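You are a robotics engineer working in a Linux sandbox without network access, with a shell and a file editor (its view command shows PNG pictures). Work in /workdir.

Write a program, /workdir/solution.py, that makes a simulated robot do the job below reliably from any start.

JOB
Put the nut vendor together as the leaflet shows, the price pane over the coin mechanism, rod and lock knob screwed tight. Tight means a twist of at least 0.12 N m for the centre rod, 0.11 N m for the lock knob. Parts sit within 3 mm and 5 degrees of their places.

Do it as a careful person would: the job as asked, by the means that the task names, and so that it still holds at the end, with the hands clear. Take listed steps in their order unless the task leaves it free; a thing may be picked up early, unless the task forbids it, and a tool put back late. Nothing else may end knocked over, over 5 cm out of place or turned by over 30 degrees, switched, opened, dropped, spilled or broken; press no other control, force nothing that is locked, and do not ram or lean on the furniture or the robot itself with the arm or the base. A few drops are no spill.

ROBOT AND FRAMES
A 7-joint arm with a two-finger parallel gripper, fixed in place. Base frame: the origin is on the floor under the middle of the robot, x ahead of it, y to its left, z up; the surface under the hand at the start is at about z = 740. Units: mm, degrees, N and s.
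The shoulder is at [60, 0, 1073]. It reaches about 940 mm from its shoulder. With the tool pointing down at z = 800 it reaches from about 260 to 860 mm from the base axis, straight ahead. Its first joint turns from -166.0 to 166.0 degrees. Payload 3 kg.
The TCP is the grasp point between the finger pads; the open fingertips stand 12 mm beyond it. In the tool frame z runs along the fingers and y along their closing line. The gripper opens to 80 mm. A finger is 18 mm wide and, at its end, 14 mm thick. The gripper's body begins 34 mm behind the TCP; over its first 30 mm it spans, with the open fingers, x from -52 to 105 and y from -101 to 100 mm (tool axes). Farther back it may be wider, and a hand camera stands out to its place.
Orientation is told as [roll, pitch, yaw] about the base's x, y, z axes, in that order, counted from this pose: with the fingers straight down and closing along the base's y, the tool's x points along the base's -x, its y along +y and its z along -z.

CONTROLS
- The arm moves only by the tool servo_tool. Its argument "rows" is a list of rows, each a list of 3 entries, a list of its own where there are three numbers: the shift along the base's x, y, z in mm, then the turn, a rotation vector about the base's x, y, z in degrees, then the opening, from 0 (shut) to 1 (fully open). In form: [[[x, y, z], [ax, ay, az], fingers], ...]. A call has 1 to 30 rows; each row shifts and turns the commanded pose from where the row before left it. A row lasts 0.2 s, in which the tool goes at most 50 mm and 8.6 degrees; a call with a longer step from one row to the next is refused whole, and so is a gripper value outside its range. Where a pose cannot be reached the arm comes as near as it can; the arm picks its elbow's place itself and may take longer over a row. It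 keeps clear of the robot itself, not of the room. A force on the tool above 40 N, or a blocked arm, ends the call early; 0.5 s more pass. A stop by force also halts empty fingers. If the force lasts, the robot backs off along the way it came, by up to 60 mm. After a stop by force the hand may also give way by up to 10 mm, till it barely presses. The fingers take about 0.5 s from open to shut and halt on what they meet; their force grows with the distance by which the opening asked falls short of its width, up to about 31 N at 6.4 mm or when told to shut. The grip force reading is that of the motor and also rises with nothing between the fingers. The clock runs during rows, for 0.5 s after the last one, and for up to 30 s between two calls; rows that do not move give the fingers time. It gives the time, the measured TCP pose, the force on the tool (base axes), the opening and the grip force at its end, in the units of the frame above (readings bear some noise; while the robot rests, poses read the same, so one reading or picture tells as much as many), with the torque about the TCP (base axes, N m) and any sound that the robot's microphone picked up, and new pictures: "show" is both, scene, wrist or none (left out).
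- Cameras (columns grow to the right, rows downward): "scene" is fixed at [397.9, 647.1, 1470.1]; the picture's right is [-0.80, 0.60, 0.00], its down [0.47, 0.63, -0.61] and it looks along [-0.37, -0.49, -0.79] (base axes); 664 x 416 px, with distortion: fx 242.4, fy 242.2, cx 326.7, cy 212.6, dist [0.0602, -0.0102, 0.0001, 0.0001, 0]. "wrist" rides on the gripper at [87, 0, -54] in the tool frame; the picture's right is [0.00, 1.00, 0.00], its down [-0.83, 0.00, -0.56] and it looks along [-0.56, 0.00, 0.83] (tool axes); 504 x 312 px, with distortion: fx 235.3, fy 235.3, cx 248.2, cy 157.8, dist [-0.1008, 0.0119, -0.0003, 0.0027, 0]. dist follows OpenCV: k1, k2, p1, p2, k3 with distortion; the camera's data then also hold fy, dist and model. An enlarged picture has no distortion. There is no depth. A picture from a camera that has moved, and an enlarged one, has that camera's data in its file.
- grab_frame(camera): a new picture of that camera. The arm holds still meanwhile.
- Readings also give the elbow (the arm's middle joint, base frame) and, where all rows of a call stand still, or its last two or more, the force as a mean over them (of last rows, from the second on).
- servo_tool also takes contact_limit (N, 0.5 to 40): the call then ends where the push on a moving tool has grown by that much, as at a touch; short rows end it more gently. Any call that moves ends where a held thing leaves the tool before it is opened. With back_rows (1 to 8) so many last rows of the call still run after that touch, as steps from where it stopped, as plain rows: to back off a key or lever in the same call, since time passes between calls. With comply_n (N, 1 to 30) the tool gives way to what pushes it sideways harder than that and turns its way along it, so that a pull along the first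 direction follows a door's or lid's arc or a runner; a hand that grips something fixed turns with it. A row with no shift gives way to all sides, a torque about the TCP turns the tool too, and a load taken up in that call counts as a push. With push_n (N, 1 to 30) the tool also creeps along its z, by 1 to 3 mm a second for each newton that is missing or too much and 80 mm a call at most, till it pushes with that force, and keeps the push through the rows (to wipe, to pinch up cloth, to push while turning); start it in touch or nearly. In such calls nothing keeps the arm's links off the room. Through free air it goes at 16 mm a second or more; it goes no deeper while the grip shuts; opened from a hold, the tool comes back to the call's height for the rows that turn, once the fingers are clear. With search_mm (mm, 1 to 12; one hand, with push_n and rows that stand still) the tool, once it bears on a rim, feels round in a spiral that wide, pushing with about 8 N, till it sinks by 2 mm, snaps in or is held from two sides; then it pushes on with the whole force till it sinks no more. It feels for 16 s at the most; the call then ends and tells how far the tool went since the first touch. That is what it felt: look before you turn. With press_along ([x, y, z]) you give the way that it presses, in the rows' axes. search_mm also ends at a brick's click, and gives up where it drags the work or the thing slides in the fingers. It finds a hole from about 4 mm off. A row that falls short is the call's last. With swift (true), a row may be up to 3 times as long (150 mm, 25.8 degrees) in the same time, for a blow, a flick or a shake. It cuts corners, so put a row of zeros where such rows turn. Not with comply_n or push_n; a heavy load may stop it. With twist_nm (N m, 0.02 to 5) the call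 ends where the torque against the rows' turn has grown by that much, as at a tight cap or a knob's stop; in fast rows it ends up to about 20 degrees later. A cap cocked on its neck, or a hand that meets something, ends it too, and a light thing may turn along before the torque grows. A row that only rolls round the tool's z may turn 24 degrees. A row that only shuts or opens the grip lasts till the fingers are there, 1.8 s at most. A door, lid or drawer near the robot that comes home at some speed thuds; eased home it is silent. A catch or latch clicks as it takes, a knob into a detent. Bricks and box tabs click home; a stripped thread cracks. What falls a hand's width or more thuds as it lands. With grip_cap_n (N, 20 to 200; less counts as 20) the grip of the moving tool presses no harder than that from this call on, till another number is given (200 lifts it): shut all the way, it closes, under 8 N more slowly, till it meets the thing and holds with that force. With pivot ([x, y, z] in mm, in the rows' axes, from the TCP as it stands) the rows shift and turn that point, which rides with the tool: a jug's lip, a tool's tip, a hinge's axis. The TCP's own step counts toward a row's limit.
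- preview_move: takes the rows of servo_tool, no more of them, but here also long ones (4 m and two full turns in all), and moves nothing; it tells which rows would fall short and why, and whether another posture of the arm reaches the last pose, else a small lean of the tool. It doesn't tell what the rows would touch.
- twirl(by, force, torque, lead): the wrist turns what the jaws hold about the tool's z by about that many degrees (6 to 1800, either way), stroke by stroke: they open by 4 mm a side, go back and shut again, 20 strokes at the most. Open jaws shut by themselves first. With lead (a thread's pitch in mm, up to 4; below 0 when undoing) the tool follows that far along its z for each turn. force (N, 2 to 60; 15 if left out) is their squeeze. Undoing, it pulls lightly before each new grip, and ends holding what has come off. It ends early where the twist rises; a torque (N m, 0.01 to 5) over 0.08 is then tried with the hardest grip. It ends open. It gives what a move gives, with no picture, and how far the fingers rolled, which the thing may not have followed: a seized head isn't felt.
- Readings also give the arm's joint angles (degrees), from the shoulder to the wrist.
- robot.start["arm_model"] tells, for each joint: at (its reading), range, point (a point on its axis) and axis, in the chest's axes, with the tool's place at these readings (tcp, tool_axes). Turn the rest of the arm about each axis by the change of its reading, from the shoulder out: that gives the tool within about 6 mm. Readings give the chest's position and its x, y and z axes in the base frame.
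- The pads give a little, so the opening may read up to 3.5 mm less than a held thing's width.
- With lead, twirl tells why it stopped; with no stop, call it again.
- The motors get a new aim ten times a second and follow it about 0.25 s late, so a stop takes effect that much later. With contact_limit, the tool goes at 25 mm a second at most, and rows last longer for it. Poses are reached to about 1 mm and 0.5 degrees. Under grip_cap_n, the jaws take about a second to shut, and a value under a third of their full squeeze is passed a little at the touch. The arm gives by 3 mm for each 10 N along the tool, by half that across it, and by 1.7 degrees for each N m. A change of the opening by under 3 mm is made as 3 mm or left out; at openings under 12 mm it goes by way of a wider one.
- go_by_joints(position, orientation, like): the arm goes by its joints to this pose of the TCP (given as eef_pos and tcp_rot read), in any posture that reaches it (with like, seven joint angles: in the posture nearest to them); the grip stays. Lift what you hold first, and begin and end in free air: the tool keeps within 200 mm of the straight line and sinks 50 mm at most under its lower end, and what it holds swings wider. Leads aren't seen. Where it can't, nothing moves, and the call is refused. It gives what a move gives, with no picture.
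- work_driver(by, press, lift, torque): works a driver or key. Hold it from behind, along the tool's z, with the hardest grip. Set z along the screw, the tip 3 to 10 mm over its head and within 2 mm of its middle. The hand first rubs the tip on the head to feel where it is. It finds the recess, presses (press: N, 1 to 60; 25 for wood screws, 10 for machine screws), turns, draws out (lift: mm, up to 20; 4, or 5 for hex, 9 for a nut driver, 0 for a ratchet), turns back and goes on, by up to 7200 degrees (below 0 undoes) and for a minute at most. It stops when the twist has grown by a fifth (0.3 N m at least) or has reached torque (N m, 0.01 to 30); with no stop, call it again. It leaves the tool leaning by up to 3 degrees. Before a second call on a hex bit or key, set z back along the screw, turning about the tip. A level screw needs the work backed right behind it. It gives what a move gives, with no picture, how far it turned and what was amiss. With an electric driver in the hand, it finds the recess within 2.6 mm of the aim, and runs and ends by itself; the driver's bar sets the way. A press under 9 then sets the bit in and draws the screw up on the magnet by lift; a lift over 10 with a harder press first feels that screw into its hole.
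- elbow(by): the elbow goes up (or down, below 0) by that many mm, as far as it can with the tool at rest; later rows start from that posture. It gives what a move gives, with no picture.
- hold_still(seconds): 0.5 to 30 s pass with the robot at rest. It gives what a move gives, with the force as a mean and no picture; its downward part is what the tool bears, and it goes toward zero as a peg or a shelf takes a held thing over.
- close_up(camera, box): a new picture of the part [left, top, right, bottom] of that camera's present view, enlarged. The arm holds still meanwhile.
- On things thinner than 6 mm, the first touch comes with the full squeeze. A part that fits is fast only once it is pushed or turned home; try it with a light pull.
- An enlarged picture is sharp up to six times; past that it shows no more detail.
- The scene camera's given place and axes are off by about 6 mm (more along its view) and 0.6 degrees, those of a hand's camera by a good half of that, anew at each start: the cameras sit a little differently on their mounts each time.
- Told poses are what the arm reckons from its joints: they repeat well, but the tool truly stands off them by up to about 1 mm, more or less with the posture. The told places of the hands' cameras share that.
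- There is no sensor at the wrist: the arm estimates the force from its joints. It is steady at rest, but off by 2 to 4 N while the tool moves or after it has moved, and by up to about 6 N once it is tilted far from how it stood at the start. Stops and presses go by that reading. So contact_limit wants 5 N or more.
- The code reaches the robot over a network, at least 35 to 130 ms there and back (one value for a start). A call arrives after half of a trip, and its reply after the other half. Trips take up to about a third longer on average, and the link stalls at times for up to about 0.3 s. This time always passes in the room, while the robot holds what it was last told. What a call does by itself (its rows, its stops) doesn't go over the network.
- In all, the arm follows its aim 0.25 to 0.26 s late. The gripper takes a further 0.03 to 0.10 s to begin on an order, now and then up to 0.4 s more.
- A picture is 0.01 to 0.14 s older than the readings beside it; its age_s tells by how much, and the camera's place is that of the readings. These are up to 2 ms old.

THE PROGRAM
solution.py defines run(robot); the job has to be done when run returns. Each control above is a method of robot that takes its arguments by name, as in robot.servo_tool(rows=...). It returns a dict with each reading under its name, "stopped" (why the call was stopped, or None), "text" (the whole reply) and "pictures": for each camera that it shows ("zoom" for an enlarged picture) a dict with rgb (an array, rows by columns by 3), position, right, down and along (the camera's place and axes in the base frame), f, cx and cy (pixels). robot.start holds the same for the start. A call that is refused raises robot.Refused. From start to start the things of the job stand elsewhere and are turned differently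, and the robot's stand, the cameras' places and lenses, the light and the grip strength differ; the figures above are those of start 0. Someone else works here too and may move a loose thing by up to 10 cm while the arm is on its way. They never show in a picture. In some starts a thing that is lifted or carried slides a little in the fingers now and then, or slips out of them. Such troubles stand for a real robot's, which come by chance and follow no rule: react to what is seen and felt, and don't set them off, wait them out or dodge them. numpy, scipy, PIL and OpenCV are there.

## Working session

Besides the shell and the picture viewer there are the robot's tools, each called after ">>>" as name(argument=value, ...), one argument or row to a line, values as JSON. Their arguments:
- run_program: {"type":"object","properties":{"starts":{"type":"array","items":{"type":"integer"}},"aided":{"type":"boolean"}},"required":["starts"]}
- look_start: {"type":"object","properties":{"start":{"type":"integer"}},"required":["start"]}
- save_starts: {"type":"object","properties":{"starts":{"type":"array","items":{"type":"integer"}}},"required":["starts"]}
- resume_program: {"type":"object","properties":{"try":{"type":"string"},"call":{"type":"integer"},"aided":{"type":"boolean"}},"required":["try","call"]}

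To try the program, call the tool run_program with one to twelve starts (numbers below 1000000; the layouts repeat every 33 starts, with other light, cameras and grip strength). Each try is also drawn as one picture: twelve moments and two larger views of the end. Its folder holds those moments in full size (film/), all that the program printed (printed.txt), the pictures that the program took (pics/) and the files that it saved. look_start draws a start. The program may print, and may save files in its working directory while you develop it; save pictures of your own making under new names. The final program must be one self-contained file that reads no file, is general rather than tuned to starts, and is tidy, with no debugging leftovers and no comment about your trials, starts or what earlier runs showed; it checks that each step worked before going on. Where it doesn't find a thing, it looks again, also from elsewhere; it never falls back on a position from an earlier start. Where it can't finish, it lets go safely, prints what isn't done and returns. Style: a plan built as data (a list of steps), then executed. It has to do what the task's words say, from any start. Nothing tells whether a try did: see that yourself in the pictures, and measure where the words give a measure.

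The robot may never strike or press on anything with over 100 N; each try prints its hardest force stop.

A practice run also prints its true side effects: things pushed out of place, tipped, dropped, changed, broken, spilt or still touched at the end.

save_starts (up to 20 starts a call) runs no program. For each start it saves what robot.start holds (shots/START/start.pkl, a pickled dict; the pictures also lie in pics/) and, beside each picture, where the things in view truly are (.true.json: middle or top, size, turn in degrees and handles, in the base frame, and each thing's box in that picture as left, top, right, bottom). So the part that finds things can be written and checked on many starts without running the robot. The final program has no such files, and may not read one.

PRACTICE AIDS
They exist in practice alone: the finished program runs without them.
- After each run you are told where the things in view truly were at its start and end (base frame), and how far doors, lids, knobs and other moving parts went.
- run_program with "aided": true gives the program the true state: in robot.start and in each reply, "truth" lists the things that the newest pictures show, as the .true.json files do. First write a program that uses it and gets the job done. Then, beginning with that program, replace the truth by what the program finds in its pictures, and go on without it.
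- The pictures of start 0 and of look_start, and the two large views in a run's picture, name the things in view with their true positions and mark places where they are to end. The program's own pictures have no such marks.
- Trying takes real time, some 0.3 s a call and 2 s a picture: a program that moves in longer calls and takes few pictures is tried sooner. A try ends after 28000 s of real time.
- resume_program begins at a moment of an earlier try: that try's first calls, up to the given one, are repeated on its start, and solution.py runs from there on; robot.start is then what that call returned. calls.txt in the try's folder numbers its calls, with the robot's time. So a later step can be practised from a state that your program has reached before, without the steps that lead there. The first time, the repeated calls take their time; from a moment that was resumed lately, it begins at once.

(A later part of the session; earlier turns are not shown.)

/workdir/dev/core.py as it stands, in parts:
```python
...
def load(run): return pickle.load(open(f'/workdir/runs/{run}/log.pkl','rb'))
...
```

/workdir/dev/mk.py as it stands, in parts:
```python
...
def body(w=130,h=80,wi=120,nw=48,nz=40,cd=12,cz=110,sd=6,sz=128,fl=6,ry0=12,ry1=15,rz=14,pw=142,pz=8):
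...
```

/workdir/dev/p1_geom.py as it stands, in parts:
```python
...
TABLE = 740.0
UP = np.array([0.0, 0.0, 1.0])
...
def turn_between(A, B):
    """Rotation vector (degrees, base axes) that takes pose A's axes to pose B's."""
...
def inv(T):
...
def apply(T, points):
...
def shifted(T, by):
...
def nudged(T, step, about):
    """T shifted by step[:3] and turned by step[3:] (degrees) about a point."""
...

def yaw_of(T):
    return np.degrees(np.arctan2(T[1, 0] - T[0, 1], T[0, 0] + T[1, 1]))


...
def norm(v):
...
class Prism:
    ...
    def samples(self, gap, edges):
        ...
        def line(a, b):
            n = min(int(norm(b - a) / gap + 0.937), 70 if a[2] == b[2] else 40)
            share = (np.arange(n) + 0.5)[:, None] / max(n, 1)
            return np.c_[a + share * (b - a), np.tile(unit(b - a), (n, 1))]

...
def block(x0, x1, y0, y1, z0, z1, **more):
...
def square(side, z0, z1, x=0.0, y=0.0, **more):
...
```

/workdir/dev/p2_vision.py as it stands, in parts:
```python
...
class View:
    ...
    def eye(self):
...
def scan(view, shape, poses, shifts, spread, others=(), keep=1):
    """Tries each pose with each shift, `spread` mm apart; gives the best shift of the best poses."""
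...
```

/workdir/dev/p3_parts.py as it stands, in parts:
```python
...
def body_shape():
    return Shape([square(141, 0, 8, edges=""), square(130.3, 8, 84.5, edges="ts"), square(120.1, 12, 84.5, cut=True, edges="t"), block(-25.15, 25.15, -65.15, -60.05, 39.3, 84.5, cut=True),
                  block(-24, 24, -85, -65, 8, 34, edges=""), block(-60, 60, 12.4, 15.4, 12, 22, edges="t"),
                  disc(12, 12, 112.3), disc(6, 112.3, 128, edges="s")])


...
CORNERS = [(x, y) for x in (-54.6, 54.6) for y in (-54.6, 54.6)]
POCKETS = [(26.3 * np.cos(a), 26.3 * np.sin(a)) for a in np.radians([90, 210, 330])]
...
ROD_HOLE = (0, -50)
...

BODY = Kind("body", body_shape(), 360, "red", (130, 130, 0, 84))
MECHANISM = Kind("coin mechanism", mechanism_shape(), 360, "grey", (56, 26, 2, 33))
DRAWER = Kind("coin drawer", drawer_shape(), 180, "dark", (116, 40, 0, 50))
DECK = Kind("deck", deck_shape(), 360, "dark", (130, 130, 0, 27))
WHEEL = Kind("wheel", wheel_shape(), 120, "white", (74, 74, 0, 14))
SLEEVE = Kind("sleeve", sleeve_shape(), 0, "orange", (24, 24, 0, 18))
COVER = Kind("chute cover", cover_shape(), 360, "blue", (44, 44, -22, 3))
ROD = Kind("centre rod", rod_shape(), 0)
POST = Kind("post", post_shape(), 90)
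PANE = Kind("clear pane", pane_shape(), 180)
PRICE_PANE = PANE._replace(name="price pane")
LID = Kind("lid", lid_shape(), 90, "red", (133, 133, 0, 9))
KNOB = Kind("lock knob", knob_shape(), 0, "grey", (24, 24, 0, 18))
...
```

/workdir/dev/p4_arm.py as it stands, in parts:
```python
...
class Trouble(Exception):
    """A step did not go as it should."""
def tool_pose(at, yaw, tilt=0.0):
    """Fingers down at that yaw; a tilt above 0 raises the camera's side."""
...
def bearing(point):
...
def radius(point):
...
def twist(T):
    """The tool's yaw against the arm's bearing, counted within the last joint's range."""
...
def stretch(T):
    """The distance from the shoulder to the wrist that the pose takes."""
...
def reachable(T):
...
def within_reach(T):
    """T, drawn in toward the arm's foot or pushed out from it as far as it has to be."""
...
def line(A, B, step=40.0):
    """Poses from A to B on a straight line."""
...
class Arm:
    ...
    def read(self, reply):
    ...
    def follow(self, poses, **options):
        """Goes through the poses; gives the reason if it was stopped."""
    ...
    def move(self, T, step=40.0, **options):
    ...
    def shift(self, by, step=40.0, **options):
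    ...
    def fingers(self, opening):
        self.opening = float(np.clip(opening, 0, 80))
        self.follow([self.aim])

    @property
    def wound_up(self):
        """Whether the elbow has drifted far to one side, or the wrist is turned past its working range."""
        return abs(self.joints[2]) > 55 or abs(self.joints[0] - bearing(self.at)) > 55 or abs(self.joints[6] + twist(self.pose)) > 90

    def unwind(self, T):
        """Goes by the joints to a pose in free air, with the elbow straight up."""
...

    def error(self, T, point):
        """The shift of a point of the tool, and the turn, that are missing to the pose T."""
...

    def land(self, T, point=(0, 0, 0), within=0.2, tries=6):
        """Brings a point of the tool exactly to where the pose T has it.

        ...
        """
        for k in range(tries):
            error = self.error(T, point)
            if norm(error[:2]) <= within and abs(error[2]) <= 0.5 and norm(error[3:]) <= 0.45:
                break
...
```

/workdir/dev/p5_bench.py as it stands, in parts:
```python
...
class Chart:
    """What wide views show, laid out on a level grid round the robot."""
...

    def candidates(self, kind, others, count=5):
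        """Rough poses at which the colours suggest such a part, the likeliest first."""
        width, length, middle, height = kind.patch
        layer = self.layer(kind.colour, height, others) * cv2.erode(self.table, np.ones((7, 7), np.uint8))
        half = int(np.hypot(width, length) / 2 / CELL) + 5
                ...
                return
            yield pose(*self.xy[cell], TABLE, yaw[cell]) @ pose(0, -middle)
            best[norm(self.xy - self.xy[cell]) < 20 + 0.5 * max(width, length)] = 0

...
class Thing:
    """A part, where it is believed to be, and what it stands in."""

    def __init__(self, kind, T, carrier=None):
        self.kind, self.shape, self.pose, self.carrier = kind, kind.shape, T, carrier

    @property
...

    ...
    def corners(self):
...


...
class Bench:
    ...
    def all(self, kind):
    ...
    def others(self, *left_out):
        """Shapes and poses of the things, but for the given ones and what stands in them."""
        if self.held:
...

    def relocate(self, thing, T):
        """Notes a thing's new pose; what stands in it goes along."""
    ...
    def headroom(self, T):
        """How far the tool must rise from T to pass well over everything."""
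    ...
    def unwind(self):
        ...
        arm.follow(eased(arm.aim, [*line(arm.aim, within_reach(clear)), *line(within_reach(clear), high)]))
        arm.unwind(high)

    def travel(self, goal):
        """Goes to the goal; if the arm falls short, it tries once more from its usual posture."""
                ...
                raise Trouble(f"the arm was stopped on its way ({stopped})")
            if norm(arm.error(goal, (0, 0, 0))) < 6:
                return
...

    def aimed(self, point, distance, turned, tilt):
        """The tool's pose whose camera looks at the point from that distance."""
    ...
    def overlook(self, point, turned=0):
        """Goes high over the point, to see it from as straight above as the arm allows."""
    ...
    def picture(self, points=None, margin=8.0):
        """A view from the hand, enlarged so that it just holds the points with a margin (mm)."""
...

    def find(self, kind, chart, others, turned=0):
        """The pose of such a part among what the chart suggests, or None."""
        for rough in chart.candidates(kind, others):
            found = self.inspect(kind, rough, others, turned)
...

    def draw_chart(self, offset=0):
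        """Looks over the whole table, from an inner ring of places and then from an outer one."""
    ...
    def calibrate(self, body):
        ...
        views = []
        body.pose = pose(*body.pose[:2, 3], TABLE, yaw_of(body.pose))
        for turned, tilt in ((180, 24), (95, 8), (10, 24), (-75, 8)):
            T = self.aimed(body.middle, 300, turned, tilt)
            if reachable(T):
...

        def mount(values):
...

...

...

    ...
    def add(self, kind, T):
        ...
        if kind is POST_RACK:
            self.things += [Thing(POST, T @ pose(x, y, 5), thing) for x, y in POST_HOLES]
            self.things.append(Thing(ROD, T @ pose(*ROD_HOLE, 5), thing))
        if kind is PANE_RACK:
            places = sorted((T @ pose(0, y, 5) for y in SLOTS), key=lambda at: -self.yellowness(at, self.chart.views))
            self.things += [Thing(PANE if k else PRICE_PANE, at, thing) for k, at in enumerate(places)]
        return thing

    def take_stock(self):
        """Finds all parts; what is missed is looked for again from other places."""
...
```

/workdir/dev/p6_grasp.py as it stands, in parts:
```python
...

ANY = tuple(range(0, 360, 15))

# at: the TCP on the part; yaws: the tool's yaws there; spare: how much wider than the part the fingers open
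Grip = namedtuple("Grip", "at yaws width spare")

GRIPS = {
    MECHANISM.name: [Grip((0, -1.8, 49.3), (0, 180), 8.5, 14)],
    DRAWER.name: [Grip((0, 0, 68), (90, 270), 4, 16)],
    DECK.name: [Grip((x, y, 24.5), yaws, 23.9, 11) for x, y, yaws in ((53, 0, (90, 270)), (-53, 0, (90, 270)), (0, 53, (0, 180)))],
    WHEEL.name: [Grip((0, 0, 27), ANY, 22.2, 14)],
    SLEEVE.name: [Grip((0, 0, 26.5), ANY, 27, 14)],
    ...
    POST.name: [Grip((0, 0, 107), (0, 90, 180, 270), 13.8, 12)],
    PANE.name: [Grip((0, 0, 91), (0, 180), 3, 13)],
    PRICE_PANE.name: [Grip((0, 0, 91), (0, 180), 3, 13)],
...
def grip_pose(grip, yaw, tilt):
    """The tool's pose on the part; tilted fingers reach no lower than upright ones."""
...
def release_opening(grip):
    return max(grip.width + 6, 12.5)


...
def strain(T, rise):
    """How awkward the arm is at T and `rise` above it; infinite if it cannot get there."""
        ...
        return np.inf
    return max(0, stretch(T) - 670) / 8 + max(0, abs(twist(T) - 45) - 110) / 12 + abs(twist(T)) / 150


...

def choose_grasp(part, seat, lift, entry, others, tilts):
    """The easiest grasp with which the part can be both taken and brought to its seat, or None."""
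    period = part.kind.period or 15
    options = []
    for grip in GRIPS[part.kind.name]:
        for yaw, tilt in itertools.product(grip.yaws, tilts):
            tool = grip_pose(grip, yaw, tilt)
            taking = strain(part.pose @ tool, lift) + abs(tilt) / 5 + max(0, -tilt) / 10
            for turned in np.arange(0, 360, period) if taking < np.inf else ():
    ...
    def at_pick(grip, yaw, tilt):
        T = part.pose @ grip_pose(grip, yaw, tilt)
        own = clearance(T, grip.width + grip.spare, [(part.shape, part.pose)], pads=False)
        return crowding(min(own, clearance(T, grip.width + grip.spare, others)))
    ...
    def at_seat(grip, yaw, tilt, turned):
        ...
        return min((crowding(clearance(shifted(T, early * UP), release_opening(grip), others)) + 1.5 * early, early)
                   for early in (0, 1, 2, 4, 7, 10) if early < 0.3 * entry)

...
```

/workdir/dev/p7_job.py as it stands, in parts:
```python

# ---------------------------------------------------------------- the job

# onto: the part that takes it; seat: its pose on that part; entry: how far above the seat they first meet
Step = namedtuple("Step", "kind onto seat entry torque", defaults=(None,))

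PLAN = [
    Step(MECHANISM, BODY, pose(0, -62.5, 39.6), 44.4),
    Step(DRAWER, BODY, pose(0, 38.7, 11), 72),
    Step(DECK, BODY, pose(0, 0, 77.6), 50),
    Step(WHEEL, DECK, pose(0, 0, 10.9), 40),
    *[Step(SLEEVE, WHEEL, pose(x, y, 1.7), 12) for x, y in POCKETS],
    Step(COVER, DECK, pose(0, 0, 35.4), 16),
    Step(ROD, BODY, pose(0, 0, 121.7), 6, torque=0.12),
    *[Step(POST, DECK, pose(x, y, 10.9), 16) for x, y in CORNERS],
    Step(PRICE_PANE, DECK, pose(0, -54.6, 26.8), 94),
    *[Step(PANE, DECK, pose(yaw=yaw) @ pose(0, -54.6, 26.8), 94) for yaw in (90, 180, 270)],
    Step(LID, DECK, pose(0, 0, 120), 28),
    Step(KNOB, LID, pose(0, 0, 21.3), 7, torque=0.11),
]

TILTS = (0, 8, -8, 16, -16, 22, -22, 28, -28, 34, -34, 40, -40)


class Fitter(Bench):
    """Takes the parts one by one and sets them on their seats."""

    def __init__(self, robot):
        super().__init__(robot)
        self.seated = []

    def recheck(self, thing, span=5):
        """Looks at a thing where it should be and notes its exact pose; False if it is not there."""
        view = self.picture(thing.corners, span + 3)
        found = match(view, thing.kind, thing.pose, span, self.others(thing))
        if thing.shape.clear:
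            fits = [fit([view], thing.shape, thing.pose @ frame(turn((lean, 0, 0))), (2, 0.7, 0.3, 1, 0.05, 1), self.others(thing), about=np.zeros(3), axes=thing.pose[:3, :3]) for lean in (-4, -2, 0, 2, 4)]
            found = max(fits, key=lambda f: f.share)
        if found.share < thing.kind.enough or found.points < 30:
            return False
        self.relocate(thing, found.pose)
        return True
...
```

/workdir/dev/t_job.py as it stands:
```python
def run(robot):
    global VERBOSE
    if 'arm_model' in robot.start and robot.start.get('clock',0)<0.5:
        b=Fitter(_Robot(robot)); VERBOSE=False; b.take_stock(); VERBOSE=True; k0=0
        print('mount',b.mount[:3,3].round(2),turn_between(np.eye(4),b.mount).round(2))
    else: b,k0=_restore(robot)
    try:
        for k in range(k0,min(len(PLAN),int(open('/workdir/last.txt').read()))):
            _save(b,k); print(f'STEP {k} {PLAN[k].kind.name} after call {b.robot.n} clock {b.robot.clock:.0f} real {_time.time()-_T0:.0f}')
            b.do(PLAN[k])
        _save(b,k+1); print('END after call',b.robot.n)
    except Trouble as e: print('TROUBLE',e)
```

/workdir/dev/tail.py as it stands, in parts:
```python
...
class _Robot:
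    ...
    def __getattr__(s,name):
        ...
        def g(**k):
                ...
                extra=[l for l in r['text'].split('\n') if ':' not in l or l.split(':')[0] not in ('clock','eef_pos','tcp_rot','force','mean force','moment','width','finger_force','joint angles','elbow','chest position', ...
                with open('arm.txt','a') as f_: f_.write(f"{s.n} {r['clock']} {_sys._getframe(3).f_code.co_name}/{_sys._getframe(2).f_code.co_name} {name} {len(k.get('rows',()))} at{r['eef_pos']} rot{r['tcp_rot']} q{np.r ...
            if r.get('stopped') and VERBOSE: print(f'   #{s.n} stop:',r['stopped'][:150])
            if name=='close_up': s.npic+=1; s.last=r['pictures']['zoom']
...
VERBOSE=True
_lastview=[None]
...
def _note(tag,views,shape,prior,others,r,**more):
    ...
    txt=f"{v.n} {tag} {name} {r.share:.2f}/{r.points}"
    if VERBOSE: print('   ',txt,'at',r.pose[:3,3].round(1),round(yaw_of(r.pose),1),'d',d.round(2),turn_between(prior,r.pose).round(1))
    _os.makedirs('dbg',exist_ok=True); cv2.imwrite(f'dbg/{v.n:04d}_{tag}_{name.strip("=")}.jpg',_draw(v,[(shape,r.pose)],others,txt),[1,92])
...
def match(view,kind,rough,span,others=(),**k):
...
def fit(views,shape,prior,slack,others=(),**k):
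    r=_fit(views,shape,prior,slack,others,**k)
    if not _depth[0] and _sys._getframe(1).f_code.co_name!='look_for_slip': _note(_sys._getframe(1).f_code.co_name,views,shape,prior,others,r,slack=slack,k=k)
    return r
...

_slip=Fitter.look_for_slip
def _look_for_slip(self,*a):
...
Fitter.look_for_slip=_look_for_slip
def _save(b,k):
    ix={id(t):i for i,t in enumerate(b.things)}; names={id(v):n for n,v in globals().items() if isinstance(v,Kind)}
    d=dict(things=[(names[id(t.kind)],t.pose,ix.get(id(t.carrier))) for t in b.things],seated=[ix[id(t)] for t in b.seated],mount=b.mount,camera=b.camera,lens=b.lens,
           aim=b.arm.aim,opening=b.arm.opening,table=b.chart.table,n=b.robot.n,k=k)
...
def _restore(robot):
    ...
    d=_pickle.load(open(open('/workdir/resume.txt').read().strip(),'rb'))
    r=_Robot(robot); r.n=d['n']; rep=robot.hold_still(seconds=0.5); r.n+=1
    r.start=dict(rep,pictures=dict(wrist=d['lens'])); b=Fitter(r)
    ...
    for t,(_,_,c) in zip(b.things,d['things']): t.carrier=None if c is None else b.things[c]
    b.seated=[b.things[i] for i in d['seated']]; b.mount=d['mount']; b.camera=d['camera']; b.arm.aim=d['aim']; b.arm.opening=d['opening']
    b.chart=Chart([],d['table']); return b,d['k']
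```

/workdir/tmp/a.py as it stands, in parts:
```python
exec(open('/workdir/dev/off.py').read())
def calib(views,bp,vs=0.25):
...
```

```bash
cd /workdir && cp -r dev tmp/dev_backup1 && python3 - <<'P'
def edit(path,*pairs):
    s=open(path).read()
    for a,b in pairs:
        assert a in s,(path,a)
        s=s.replace(a,b)
    open(path,'w').write(s)
edit('dev/p3_parts.py',
 ('square(120.1, 12, 84.5, cut=True, edges="t"), block(-25.15,','square(120.1, 12, 84.5, cut=True, edges="t"),\n                  block(-25.15,'),
 ('"red", (130, 130, 0, 84))','"red", (130, 130, 0, 84))'))
edit('dev/p1_geom.py',
 ('def yaw_of(T):','''def upright(T, z):
    """T standing level at the height z."""
    return pose(T[0, 3], T[1, 3], z, yaw_of(T))


def yaw_of(T):'''),
 ('n = min(int(norm(b - a) / gap + 0.937), 70 if a[2] == b[2] else 40)','n = min(int(norm(b - a) / gap + 0.937), 70 if a[2] == b[2] else 40)'))
edit('dev/p4_arm.py',
 ('''        """Whether the elbow has drifted far to one side, or the wrist is turned past its working range."""
        return abs(self.joints[2]) > 55 or abs(self.joints[0] - bearing(self.at)) > 55 or abs(self.joints[6] + twist(self.pose)) > 90
''','''        """Whether the elbow has drifted far to one side, or the wrist is turned past its working range."""
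        drift = np.abs([self.joints[0] - bearing(self.at), self.joints[2]]).max()
        return drift > 55 or not -105 < twist(self.pose) < 195 or abs(self.joints[6] + twist(self.pose)) > 120
'''),
 ('def land(self, T, point=(0, 0, 0), within=0.2, tries=6):','def land(self, T, point=(0, 0, 0), within=0.25, tries=5):'),
 ('abs(error[2]) <= 0.5 and norm(error[3:]) <= 0.45','abs(error[2]) <= 1.0 and norm(error[3:]) <= 0.5'),
 ('''    def error(self, T, point):''','''    def error(self, T, point=(0, 0, 0)):'''),
 ('''    def land(self''','''    def corrected(self, T):
        """The aim that should bring the tool to T, given how far it now lags its aim."""
        return nudged(T, self.error(self.aim), T[:3, 3])

    def land(self'''),
 ('''        self.follow([self.aim])
''','''        self.follow([self.aim])

    def twirl(self, by, torque, pitch):
        stopped = self.read(self.robot.twirl(by=by, force=20, torque=torque, lead=pitch))
        self.aim, self.opening = self.pose, self.width
        return stopped
'''))
edit('dev/p5_bench.py',
 ('''        arm.unwind(high)''','''        arm.unwind(nudged(high, np.r_[0, 0, 0, (45 - twist(high)) * UP], high[:3, 3]))'''),
 ('norm(arm.error(goal, (0, 0, 0))) < 6','norm(arm.error(goal)) < 6'),
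 ('''        for turned, tilt in ((180, 24), (95, 8), (10, 24), (-75, 8)):
            T = self.aimed(body.middle, 300, turned, tilt)''','''        for turned, tilt, distance in ((170, 28, 285), (90, 0, 285), (10, -20, 285), (-80, 0, 285), (0, 25, 370)):
            T = self.aimed(body.middle, distance, turned, tilt)
            T = T if reachable(T) else self.aimed(body.middle, distance, turned, tilt / 4 + 8)'''),
 ('body.pose = pose(*body.pose[:2, 3], TABLE, yaw_of(body.pose))','body.pose = upright(body.pose, TABLE)'),
 ('''    def candidates(self, kind, others, count=5):
        """Rough poses at which the colours suggest such a part, the likeliest first."""
        width, length, middle, height = kind.patch
        layer = self.layer(kind.colour, height, others)''','''    def candidates(self, kind, others, level, count=5):
        """Rough poses at which the colours suggest such a part, the likeliest first."""
        width, length, middle, height = kind.patch
        layer = self.layer(kind.colour, level - TABLE + height, others)'''),
 ('yield pose(*self.xy[cell], TABLE, yaw[cell])','yield pose(*self.xy[cell], level, yaw[cell])'),
 ('''    """A part, where it is believed to be, and what it stands in."""

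    def __init__(self, kind, T, carrier=None):
        self.kind, self.shape, self.pose, self.carrier = kind, kind.shape, T, carrier
''','''    """A part, where it is believed to be, the level on which it stands and what it stands in."""

    def __init__(self, kind, T, level=TABLE, carrier=None):
        self.kind, self.shape, self.pose, self.level, self.carrier = kind, kind.shape, T, level, carrier

    @property
    def root(self):
        return self.carrier.root if self.carrier else self
'''),
 ('''    def find(self, kind, chart, others, turned=0):
        """The pose of such a part among what the chart suggests, or None."""
        for rough in chart.candidates(kind, others):''','''    def find(self, kind, chart, others, turned=0, level=TABLE):
        """The pose of such a part among what the chart suggests, or None."""
        for rough in chart.candidates(kind, others, level):'''),
 ('Thing(POST, T @ pose(x, y, 5), thing)','Thing(POST, T @ pose(x, y, 5), TABLE + 5, thing)'),
 ('Thing(ROD, T @ pose(*ROD_HOLE, 5), thing)','Thing(ROD, T @ pose(*ROD_HOLE, 5), TABLE + 5, thing)'),
 ('PRICE_PANE, at, thing)','PRICE_PANE, at, TABLE + 5, thing)'),
 ('''        """Shapes and poses of the things, but for the given ones and what stands in them."""''','''        """Shapes and poses of the things, but for the given ones."""'''))
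open('dev/p5_bench.py','a').write('''
    def recheck(self, thing, span=6):
        """Looks at a thing where it should stand and notes its exact pose; False if it is not there."""
        view = self.picture(thing.corners, span + 2)
        found = match(view, thing.kind, upright(thing.pose, thing.level), span, self.others(thing))
        if found.share < thing.kind.enough or found.points < 30:
            return False
        self.relocate(thing, found.pose)
        return True

    def seek(self, thing):
        """Finds a thing that is not where it stood: near that place, else anywhere on the table."""
        group = [other for other in self.things if other.root is thing.root]
        for turned in (0, 70, -60, None):
            if turned is None:
                self.draw_chart(7)
            else:
                self.overlook(thing.middle, turned)
            chart = self.chart if turned is None else Chart([self.picture()], self.chart.table)
            T = self.find(thing.kind, chart, self.others(*group), turned or 0, thing.level)
            if T is not None:
                period = thing.kind.period or 1
                T = T @ pose(yaw=period * round((yaw_of(thing.pose) - yaw_of(T)) / period))
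                self.relocate(thing.root, T @ inv(thing.pose) @ thing.root.pose)
                return
        raise Trouble(f"the {thing.kind.name} cannot be found")
''')
edit('dev/p6_grasp.py',
 ('''    MECHANISM.name: [Grip((0, -1.8, 49.3), (0, 180), 8.5, 14)],
    DRAWER.name: [Grip((0, 0, 68), (90, 270), 4, 16)],''','''    MECHANISM.name: [Grip((0, -1.8, 49.3), (0, 180), 8.5, 14), Grip((0, 0, 40), (90, 270), 59.7, 14)],
    DRAWER.name: [Grip((0, 0, 66), (90, 270), 4, 16), Grip((0, 0, 46), (0, 180), 40.3, 14)],'''),
 ('Grip((0, 0, 91), (0, 180), 3, 13)','Grip((0, 0, 87), (0, 180), 3, 15)'),
 ('return max(grip.width + 6, 12.5)','return max(grip.width + 9, 12.5)'),
 ('    return max(0, stretch(T) - 670) / 8 +','    return max(0, stretch(T) - 670, 270 - stretch(T)) / 8 +'),
 ('def choose_grasp(part, seat, lift, entry, others, tilts):\n    """The easiest grasp with which the part can be both taken and brought to its seat, or None."""\n    period = part.kind.period or 15',
  'def choose_grasp(kind, start, seat, entry, others, shunned=()):\n    """The easiest grasp with which a part can be both taken at `start` and brought to its seat, or None."""\n    period = kind.period or 15'),
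 ('GRIPS[part.kind.name]','GRIPS[kind.name]'),('itertools.product(grip.yaws, tilts)','itertools.product(grip.yaws, TILTS)'),
 ('taking = strain(part.pose @ tool, lift) + abs(tilt) / 5 + max(0, -tilt) / 10','taking = strain(start @ tool, HOVER) + abs(tilt) / 5 + max(0, -tilt) / 10\n            taking += 8 * sum(norm(turn_between(tool, old)) < 40 for old in shunned)'),
 ('T = part.pose @ grip_pose(grip, yaw, tilt)','T = start @ grip_pose(grip, yaw, tilt)'),('[(part.shape, part.pose)], pads=False','[(kind.shape, start)], pads=False'),
 ('for early in (0, 1, 2, 4, 7, 10) if early < 0.3 * entry)','for early in (0, 1, 2, 4, 7, 10) if early <= 0.3 * entry)'),
 ('ANY = tuple(range(0, 360, 15))\n','ANY = tuple(range(0, 360, 15))\nTILTS = (0, 8, -8, 16, -16, 22, -22, 28, -28, 34, -34, 40, -40)\nHOVER = 45.0\n'))
open('dev/p7_job.py','w').write('''

# ---------------------------------------------------------------- the job

# onto: the part that takes it; seats: its poses on that part; entry: how far above a seat they first meet
# thread: how far it is screwed down from its seat; torque: the twist at which it counts as tight
Step = namedtuple("Step", "kind onto seats entry thread torque", defaults=(0, 0))

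PLAN = [
    Step(MECHANISM, BODY, [pose(0, -62.5, 39.8)], 44.7),
    Step(DRAWER, BODY, [pose(0, 38, 11.5)], 73),
    Step(DECK, BODY, [pose(0, 0, 78.1)], 50),
    Step(WHEEL, DECK, [pose(0, 0, 10.9)], 39),
    Step(SLEEVE, WHEEL, [pose(x, y, 1.8) for x, y in POCKETS], 12),
    Step(COVER, DECK, [pose(0, 0, 35)], 15),
    Step(ROD, DECK, [pose(0, 0, 43.9)], 6, thread=6, torque=0.12),
    Step(POST, DECK, [pose(x, y, 10.9) for x, y in CORNERS], 16),
    Step(PRICE_PANE, DECK, [pose(0, -54.6, 26.8)], 94),
    Step(PANE, DECK, [pose(yaw=yaw) @ pose(0, -54.6, 26.8) for yaw in (90, 180, 270)], 94),
    Step(LID, DECK, [pose(0, 0, 117)], 31),
    Step(KNOB, LID, [pose(0, 0, 24)], 7, thread=3, torque=0.11),
]

PITCH = 1.0
OFFSETS = [(0, 0), (0, 0), (0.8, 0), (-0.8, 0), (0, 0.7), (0, -0.7), (1.6, 0), (-1.6, 0)]


class Target(namedtuple("Target", "base seat entry")):
    """A place for a part: a seat on a base, or on the table if there is no base."""

    @property
    def pose(self):
        return self.base.pose @ self.seat if self.base else self.seat

    @property
    def level(self):
        return self.seat[2, 3] + (self.base.level if self.base else 0)


class Fitter(Bench):
    """Takes the parts one by one and sets them on their seats."""

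    def __init__(self, robot):
        super().__init__(robot)
        self.seated = []
        self.grasp, self.home, self.gripped = None, None, 0.0

    # ------------------------------------------------------------ taking

    def approach(self, part, target, shunned):
        """Hovers over the part with a grasp that suits the target, once the part is seen to be there."""
        sign = part.carrier if part.shape.clear else part
        for _ in range(4):
            before = upright(part.pose, part.level)
            grasp = choose_grasp(part.kind, before, target.pose, target.entry, self.others(part), shunned)
            if grasp is None:
                return None
            self.arm.opening = grasp.grip.width + grasp.grip.spare
            self.travel(shifted(before @ grasp.tool, HOVER * UP))
            if not self.recheck(sign):
                self.seek(part if part.kind.colour else part.carrier)
            elif norm(part.pose[:3, 3] - before[:3, 3]) < 5:
                part.pose = part.pose if part.kind.period else part.pose @ pose(yaw=yaw_of(before) - yaw_of(part.pose))
                return grasp
        raise Trouble(f"the {part.kind.name} is not where it is expected")

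    def take(self, part, grasp):
        """Closes the fingers on the part and lifts it."""
        arm = self.arm
        T = upright(part.pose, part.pose[2, 3]) @ grasp.tool
        aim = arm.corrected(T)
        if arm.follow([*line(arm.aim, shifted(aim, 30 * UP)), *line(shifted(aim, 30 * UP), aim, 5)], contact_limit=8):
            raise Trouble(f"the fingers met something on the way to the {part.kind.name}")
        missed = arm.error(T)
        if norm(missed) > 3:
            raise Trouble(f"the arm does not reach the {part.kind.name}")
        arm.fingers(0)
        if abs(arm.width + 1 - grasp.grip.width) > min(2.5, 0.6 * grasp.grip.width):
            raise Trouble(f"the fingers did not close on the {part.kind.name}")
        seat = upright(part.pose, part.level)
        self.home = Target(part.carrier, inv(part.carrier.pose) @ seat if part.carrier else seat, 15 if part.carrier else 0)
        self.held, self.grasp, self.gripped, part.carrier = part, grasp, arm.width, None
        self.in_hand = shifted(inv(grasp.tool), missed[:3] @ T[:3, :3] * (1, 0, 1))
        others = self.others(part)
        found = fit([self.picture(part.corners, 5)], part.shape, part.pose, (0.6, 0.4, 0.3, 0.5, 0.05, 1.0), others,
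                    about=grasp.tool[:3, 3], axes=arm.pose[:3, :3])
        if found.share >= part.kind.enough:
            self.in_hand = inv(arm.pose) @ found.pose
        if arm.shift(25 * UP, 4, contact_limit=20):
            raise Trouble(f"the {part.kind.name} did not come up")

    def look_in_hand(self):
        """Finds the held part anew, which may have slid down or swung in the fingers."""
        part, tool = self.held, self.arm.pose
        if self.arm.width < 0.5 * self.gripped:
            raise Trouble(f"the {part.kind.name} slipped out")
        others = self.others(part)
        view = self.picture(np.vstack([part.corners, part.corners - 8 * UP]), 3)
        options = dict(about=self.grasp.tool[:3, 3], axes=tool[:3, :3])
        fits = [fit([view], part.shape, part.pose, (0.3, 0.3, 0.3, 0.5, 0.5, 0.5), others, **options)]
        across = np.cross(tool[:3, 1], UP)
        for drops in np.arange(1, 13, 0.5).reshape(3, -1):
            swung = [nudged(part.pose, np.r_[0, 0, 0, angle * tool[:3, 1]], tool[:3, 3]) for angle in (-3, 0, 3)]
            shifts = np.array([x * across - z * UP for x in np.arange(-1.5, 1.6, 0.5) for z in drops])
            for start in scan(view, part.shape, swung, shifts, 0.6, others):
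                fits.append(fit([view], part.shape, start, (1, 0.3, 1, 1, 2, 0.5), others, **options))
        found = max(fits, key=lambda f: f.share + 0.06 * (f is fits[0]))
        self.in_hand = inv(tool) @ found.pose
        return found

    # ------------------------------------------------------------ placing

    def mouth(self, target):
        """The pose at which the held part enters its seat; for a pane, between the tops of its posts."""
        T = shifted(target.pose, target.entry * UP)
        if not (self.held.shape.clear and target.base.kind is DECK):
            return T
        tops = []
        for side in (-1, 1):
            foot = apply(target.pose, (side * CORNERS[-1][0], 0, 0))
            post = min(self.all(POST), key=lambda thing: norm(thing.pose[:3, 3] - foot))
            view = self.picture(post.corners[post.corners[:, 2] > post.middle[2]], 10)
            found = fit([view], post.shape, post.pose, (0.3, 0.3, 0.3, 0.6, 0.6, 2), self.others(post), about=np.zeros(3))
            tops.append(apply(found.pose if found.share >= POST.enough else post.pose, (0, 0, post.shape.high[2])))
        along = tops[1] - tops[0]
        return pose(*np.mean(tops, 0)[:2], T[2, 3], np.degrees(np.arctan2(along[1], along[0])))

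    def carry(self, target, turned):
        """Brings the held part high over its seat, once the base is seen to be there."""
        for _ in range(3):
            T = shifted(target.pose @ pose(yaw=turned), (target.entry + 20) * UP) @ inv(self.in_hand)
            self.travel(within_reach(shifted(T, max(0, self.headroom(T)) * UP)))
            self.look_in_hand()
            if not target.base or self.recheck(target.base, 10):
                return
            self.seek(target.base)
        raise Trouble(f"the {target.base.kind.name} is not where it is expected")

    def insert(self, target, turned, early, offset):
        """Lines the held part up just over its seat and lowers it; gives how far above the seat it stopped."""
        arm, spin = self.arm, pose(yaw=turned)
        near = shifted(target.pose @ spin, (target.entry + 12) * UP) @ inv(self.in_hand)
        if arm.move(arm.corrected(near), 8, contact_limit=10):
            raise Trouble(f"the {self.held.kind.name} met something over its seat")
        self.look_in_hand()
        if target.base and not self.recheck(target.base, 4):
            raise Trouble(f"the {target.base.kind.name} is not where it is expected")
        tip, back = self.in_hand[:3, 3], inv(self.in_hand)
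        mouth = shifted(self.mouth(target) @ spin, (arm.pose[:3, :2] @ offset) * (1, 1, 0))
        over, seat = shifted(mouth, 3.5 * UP) @ back, target.pose @ spin @ back
        stopped = arm.move(arm.corrected(over), 5, contact_limit=10) or arm.land(over, tip)
        inside = shifted(arm.aim, -7 * UP)
        bottom = shifted(arm.aim, seat[:3, 3] - over[:3, 3] + (early or -2.5) * UP)
        stopped = stopped or arm.follow([*line(arm.aim, inside, 2), *line(inside, bottom, 3)], contact_limit=6.5)
        if stopped and -arm.error(seat, tip)[2] > early + 2:
            arm.move(bottom, 3, contact_limit=6.5)
        if arm.width < 0.5 * self.gripped:
            raise Trouble(f"the {self.held.kind.name} slipped out")
        return -arm.error(seat, tip)[2] - early

    def release(self, target, turned):
        """Lets the held part go at the target and draws the fingers up."""
        arm, part = self.arm, self.held
        arm.move(shifted(arm.aim, max(0, arm.at[2] - arm.aim[2, 3]) * UP))
        self.held, part.carrier, part.level = None, target.base, target.level
        part.pose = target.pose @ pose(yaw=turned)
        for wider in (0, 6, 12):
            arm.fingers(release_opening(self.grasp.grip) + wider)
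            if not arm.shift(HOVER * UP, 5, contact_limit=10):
                return
        raise Trouble(f"the fingers do not come clear of the {part.kind.name}")

    def put(self, target, turned, early):
        """Sets the held part on its seat; where it meets an edge, it is lined up anew."""
        self.carry(target, turned)
        for offset in OFFSETS:
            if self.insert(target, turned, early, offset) < max(2.5, 0.12 * target.entry):
                return self.release(target, turned)
        raise Trouble(f"the {self.held.kind.name} does not go in")

    def sits(self, part, T):
        """Looks whether a part sits at T; if it is seen elsewhere near by, notes that."""
        for turned in (0, 60):
            if turned:
                self.overlook(part.middle, turned)
            view = self.picture(np.vstack([part.corners, part.corners + 8 * UP]), 5)
            fits = [fit([view], part.shape, shifted(T, rise * UP), (1, 1, 1, 1, 1, 2), self.others(part)) for rise in (0, 3, 6, 10)]
            found = max(fits, key=lambda f: f.share + 0.08 * (f is fits[0]))
            off = apply(found.pose, part.shape.middle) - apply(T, part.shape.middle)
            askew = turn_between(T, found.pose) * (1, 1, part.kind.period > 0)
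            if found.share >= part.kind.enough and norm(off) < 2.6 and norm(askew) < 4:
                part.pose = upright(shifted(found.pose, off * 0), T[2, 3]) if part.kind is WHEEL else T
                return True
        if found.share >= part.kind.enough:
            part.pose, part.level = found.pose, found.pose[2, 3]
        return False

    def screw(self, part, step):
        """Turns a part down its thread, with the fingers upright, till the twist is well over what counts as tight."""
        arm, grip = self.arm, GRIPS[part.kind.name][0]
        at = apply(part.pose, grip.at)
        T = tool_pose(at, bearing(at) + 100)
        arm.opening = grip.width + grip.spare
        self.travel(shifted(T, HOVER * UP))
        if arm.move(arm.corrected(T), 5, contact_limit=8):
            raise Trouble(f"the fingers met something on the way to the {part.kind.name}")
        for _ in range(3):
            stopped = arm.twirl(1800, 1.6 * step.torque, PITCH)
            if stopped:
                break
        arm.shift((HOVER + step.thread) * UP, 5, contact_limit=10)
        down = shifted(part.pose, -step.thread * UP)
        if not (stopped and "torque" in stopped and self.sits(part, down)):
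            raise Trouble(f"the {part.kind.name} did not screw tight")
        part.level = down[2, 3]

    # ------------------------------------------------------------ the steps

    def recover(self, target):
        """After a trouble: notes where a part that slipped out should have come down, and gets the hand clear."""
        arm, part = self.arm, self.held
        if part and arm.width < 0.5 * self.gripped:
            fell = upright(arm.pose @ self.in_hand, TABLE)
            place = next((place for place in (self.home, target) if norm((place.pose - fell)[:2, 3]) < 15), Target(None, fell, 0))
            self.held, part.carrier, part.level, part.pose = None, place.base, place.level, place.pose
        if not self.held:
            arm.fingers(max(arm.opening, arm.width + 10))
        arm.move(within_reach(shifted(arm.aim, HOVER * UP)), 5, contact_limit=15)

    def put_back(self):
        self.put(self.home, 0, 0)

    def fit_part(self, part, step, target):
        """Gets one part onto its seat, starting afresh after each trouble."""
        shunned, trouble = [], None
        for _ in range(5):
            try:
                if self.held:
                    self.put_back()
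                grasp = self.approach(part, target, shunned)
                if grasp is None:
                    raise Trouble(f"there is no way to grasp the {part.kind.name}")
                shunned.append(grasp.tool)
                self.take(part, grasp)
                self.put(target, grasp.turn, grasp.early)
                if not self.sits(part, part.pose):
                    raise Trouble(f"the {part.kind.name} does not sit on its seat")
                if step.torque:
                    self.screw(part, step)
                return
            except Trouble as error:
                trouble = error
                self.recover(target)
        raise trouble

    def do(self, step):
        """Fills the step's seats, the farthest first, each with the nearest part that is left."""
        base = self.all(step.onto)[0]
        for seat in sorted(step.seats, key=lambda seat: -radius((base.pose @ seat)[:3, 3])):
            part = min((thing for thing in self.all(step.kind) if thing not in self.seated), key=lambda thing: radius(thing.middle))
            self.fit_part(part, step, Target(base, seat, step.entry))
            self.seated.append(part)
''')
s=open('dev/tail.py').read()
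a=s.index('_slip=Fitter.look_for_slip'); b=s.index('def _save(')
s=s[:a]+'''_slip=Fitter.look_in_hand
def _look_in_hand(self,*a):
    prior=self.arm.pose@self.in_hand; r=_slip(self,*a); _note('inhand',[_lastview[0]],self.held.shape,prior,self.others(self.held),r,tool=self.arm.pose); return r
Fitter.look_in_hand=_look_in_hand
def log(*a):
    with open('log.txt','a') as f: print(*a,file=f)
def _wrap(cls,name,show):
    f=getattr(cls,name)
    def g(self,*a,**k):
        r=f(self,*a,**k); t=show(self,a,r)
        if t: log(f'  #{self.robot.n} {name}',t)
        return r
    setattr(cls,name,g)
_wrap(Fitter,'approach',lambda b,a,g: g and f"cost {g.cost:.1f} at{g.grip.at} tilt {np.degrees(np.arcsin(g.tool[2,0])):.0f} tw {twist(a[0].pose@g.tool):.0f}>{twist(a[1].pose@pose(yaw=g.turn)@g.tool):.0f} st {stretch(a[0].pose@g.tool):.0f} early {g.early}")
_wrap(Fitter,'take',lambda b,a,r: f"width {b.gripped} F{b.arm.force}")
_wrap(Fitter,'insert',lambda b,a,r: f"{'JAM ' if r>2.5 else ''}left {r:.1f} off{a[3]} F{b.arm.force}")
_wrap(Fitter,'sits',lambda b,a,r: str(r))
_wrap(Bench,'seek',lambda b,a,r: f"SEEK {a[0].kind.name} {a[0].middle.round(0)}")
_wrap(Bench,'unwind',lambda b,a,r: 'ok')
_wrap(Fitter,'mouth',lambda b,a,r: b.held.shape.clear and f"{(inv(a[0].pose)@r)[:2,3].round(2)} {yaw_of(inv(a[0].pose)@r):.2f}")
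_wrap(Arm,'land',lambda b,a,r: str(b.error(*a[:2]).round(2)))
_wrap(Arm,'twirl',lambda b,a,r: f"{r} rolled {b.reply.get('fingers rolled')} at {b.at}")
_ti=Trouble.__init__
def _tinit(self,msg): _ti(self,msg); log('TROUBLE',msg); print('TROUBLE',msg)
Trouble.__init__=_tinit
'''+s[b:]
s=s.replace("_sys._getframe(1).f_code.co_name!='look_for_slip': _note(_sys._getframe(1).f_code.co_name","_sys._getframe(1).f_code.co_name!='look_in_hand': _note(_sys._getframe(1).f_code.co_name")
s=s.replace("if VERBOSE: print('   ',txt","log('   ',txt").replace("if r.get('stopped') and VERBOSE: print(f'   #{s.n} stop:',r['stopped'][:150])","if r.get('stopped'): log(f'   #{s.n} stop:',r['stopped'][:70])")
s=s.replace("t.pose,ix.get(id(t.carrier))) for t in b.things]","t.pose,ix.get(id(t.carrier))) for t in b.things],levels=[t.level for t in b.things]")
s=s.replace("    b.seated=[b.things[i] for i in d['seated']]; b.mount","    for t,z in zip(b.things,d.get('levels') or [t.pose[2,3] for t in b.things]): t.level=z\n    b.seated=[b.things[i] for i in d['seated']]; b.mount")
s=s.replace("r=_Robot(robot); r.n=d['n']; rep=robot.hold_still(seconds=0.5); r.n+=1","r=_Robot(robot); r.n=d['n']; rep=r.hold_still(seconds=0.5)")
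s=s.replace("{_sys._getframe(3).f_code.co_name}/{_sys._getframe(2).f_code.co_name}","{_sys._getframe(3).f_code.co_name}/{_sys._getframe(2).f_code.co_name}")
open('dev/tail.py','w').write(s)
open('dev/t_job.py','w').write('''def run(robot):
    b=None
    try:
        if robot.start.get('clock',0)<0.5:
            b=Fitter(_Robot(robot)); b.take_stock(); k0=0
            log('mount',b.mount[:3,3].round(2),turn_between(np.eye(4),b.mount).round(2))
        else: b,k0=_restore(robot)
        for k in range(k0,min(len(PLAN),int(open('/workdir/last.txt').read()))):
            _save(b,k); log(f'STEP {k} {PLAN[k].kind.name} after call {b.robot.n} clock {b.robot.clock:.0f} real {_time.time()-_T0:.0f}')
            b.do(PLAN[k])
        _save(b,k+1); print('END after call',b.robot.n,'real',round(_time.time()-_T0))
    except Trouble as e: print('GAVE UP at step',k if b.chart and 'k' in dir() else None,e)
    try:
        t=b.all(BODY)[0]; b.held=None if b.arm.opening else b.held
        b.travel(within_reach(b.aimed(t.middle+(0,0,60),430,0,-5))); cv2.imwrite('end.png',b.picture(np.vstack([t.corners,t.corners+(0,0,120)]),5).rgb[:,:,::-1])
    except Exception as e: print('no end view',e)
''')
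s=open('dev/off.py').read()
s=s.replace("    b.seated=","    for t,z in zip(b.things,d.get('levels') or [t.pose[2,3] for t in b.things]): t.level=z\n    b.seated=")
open('dev/off.py','w').write(s)
P
python3 - <<'P'
import pickle
d=pickle.load(open('/workdir/runs/019_start3/state12.pkl','rb')); d['k']=7
pickle.dump(d,open('/workdir/tmp/s3_post4.pkl','wb'))
P
cat > dev/t_pane.py <<'P'
_do=Fitter.do
def _do2(self,step):
    if step.kind is POST and len([p for p in self.seated if p.kind is POST])==3: step=step._replace(seats=[step.seats[3]])
    _do(self,step)
Fitter.do=_do2
_mouth=Fitter.mouth
def _mouth2(self,t):
    if self.held.shape.clear:
        for c in ((51,0,0),(51,0,93),(-51,0,0),(-51,0,93)): self.picture(apply(self.held.pose,[c]),6)
    return _mouth(self,t)
Fitter.mouth=_mouth2
P
echo /workdir/tmp/s3_post4.pkl > resume.txt; echo 12 > last.txt; ./build.sh t_pane.py t_job.py
```

```text
(no output)
```

>>> resume_program(
  try="019_start3",
  call=312,
  aided=true,
)

```text
start 3: the program ran to its end; ended at 714 s after 36 calls; force stops 0; side effects: none; picture: runs/027_start3/film.png
truly, at the start (base frame, mm): coin drawer middle [550.0, 66.0, 775.0], turned 151.0 degrees; coin mechanism middle [444.0, 221.0, 762.0], turned 15.0 degrees; hopper deck middle [408.0, 525.0, 761.0], turned -39.0 degrees; portion wheel middle [343.0, 383.0, 752.0], turned -45.0 degrees; portion sleeve middle [118.0, 498.0, 750.0], turned 170.0 degrees; portion sleeve middle [383.0, 316.0, 750.0], turned 134.0 degrees; portion sleeve middle [72.0, 561.0, 750.0], turned 107.0 degrees; chute cover middle [231.0, 417.0, 750.0], turned 114.0 degrees; corner post middle [872.0, 157.0, 800.0], turned -74.0 degrees; corner post middle [887.0, 103.0, 800.0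], turned -74.0 degrees; corner post middle [920.0, 171.0, 800.0], turned -74.0 degrees; corner post middle [935.0, 118.0, 800.0], turned -74.0 degrees; clear pane middle [766.0, 311.0, 791.0], turned -34.0 degrees; clear pane middle [746.0, 281.0, 791.0], turned -34.0 degrees; clear pane middle [726.0, 251.0, 791.0], turned -34.0 degrees; price pane middle [706.0, 221.0, 791.0], turned -34.0 degrees
truly, at the end (base frame, mm): coin mechanism middle [486.0, 287.0, 802.0], turned -45.0 degrees; hopper deck middle [531.0, 332.0, 840.0], turned -45.0 degrees; portion wheel middle [531.0, 332.0, 841.0], turned -45.0 degrees; portion sleeve middle [538.0, 307.0, 841.0], turned -180.0 degrees; portion sleeve middle [506.0, 339.0, 841.0], turned -86.0 degrees; portion sleeve middle [550.0, 350.0, 841.0], turned 51.0 degrees; chute cover middle [517.0, 319.0, 863.0], turned -45.0 degrees; corner post middle [454.0, 332.0, 884.0], turned -45.0 degrees; corner post middle [531.0, 409.0, 884.0], turned -135.0 degrees; corner post middle [531.0, 255.0, 884.0], turned 45.0 degrees; corner post middle [608.0, 333.0, 884.0], turned 45.0 degrees; clear pane middle [766.0, 311.0, 791.0], turned -34.0 degrees; clear pane middle [746.0, 281.0, 791.0], turned -34.0 degrees; clear pane middle [726.0, 251.0, 791.0], turned -34.0 degrees; price pane middle [706.0, 221.0, 791.0], turned -34.0 degrees; vendor lid middle [240.0, 620.0, 751.0], turned 70.0 degrees
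TROUBLE there is no way to grasp the price pane
TROUBLE there is no way to grasp the price pane
TROUBLE there is no way to grasp the price pane
TROUBLE there is no way to grasp the price pane
TROUBLE there is no way to grasp the price pane
GAVE UP at step 8 there is no way to grasp the price pane
```

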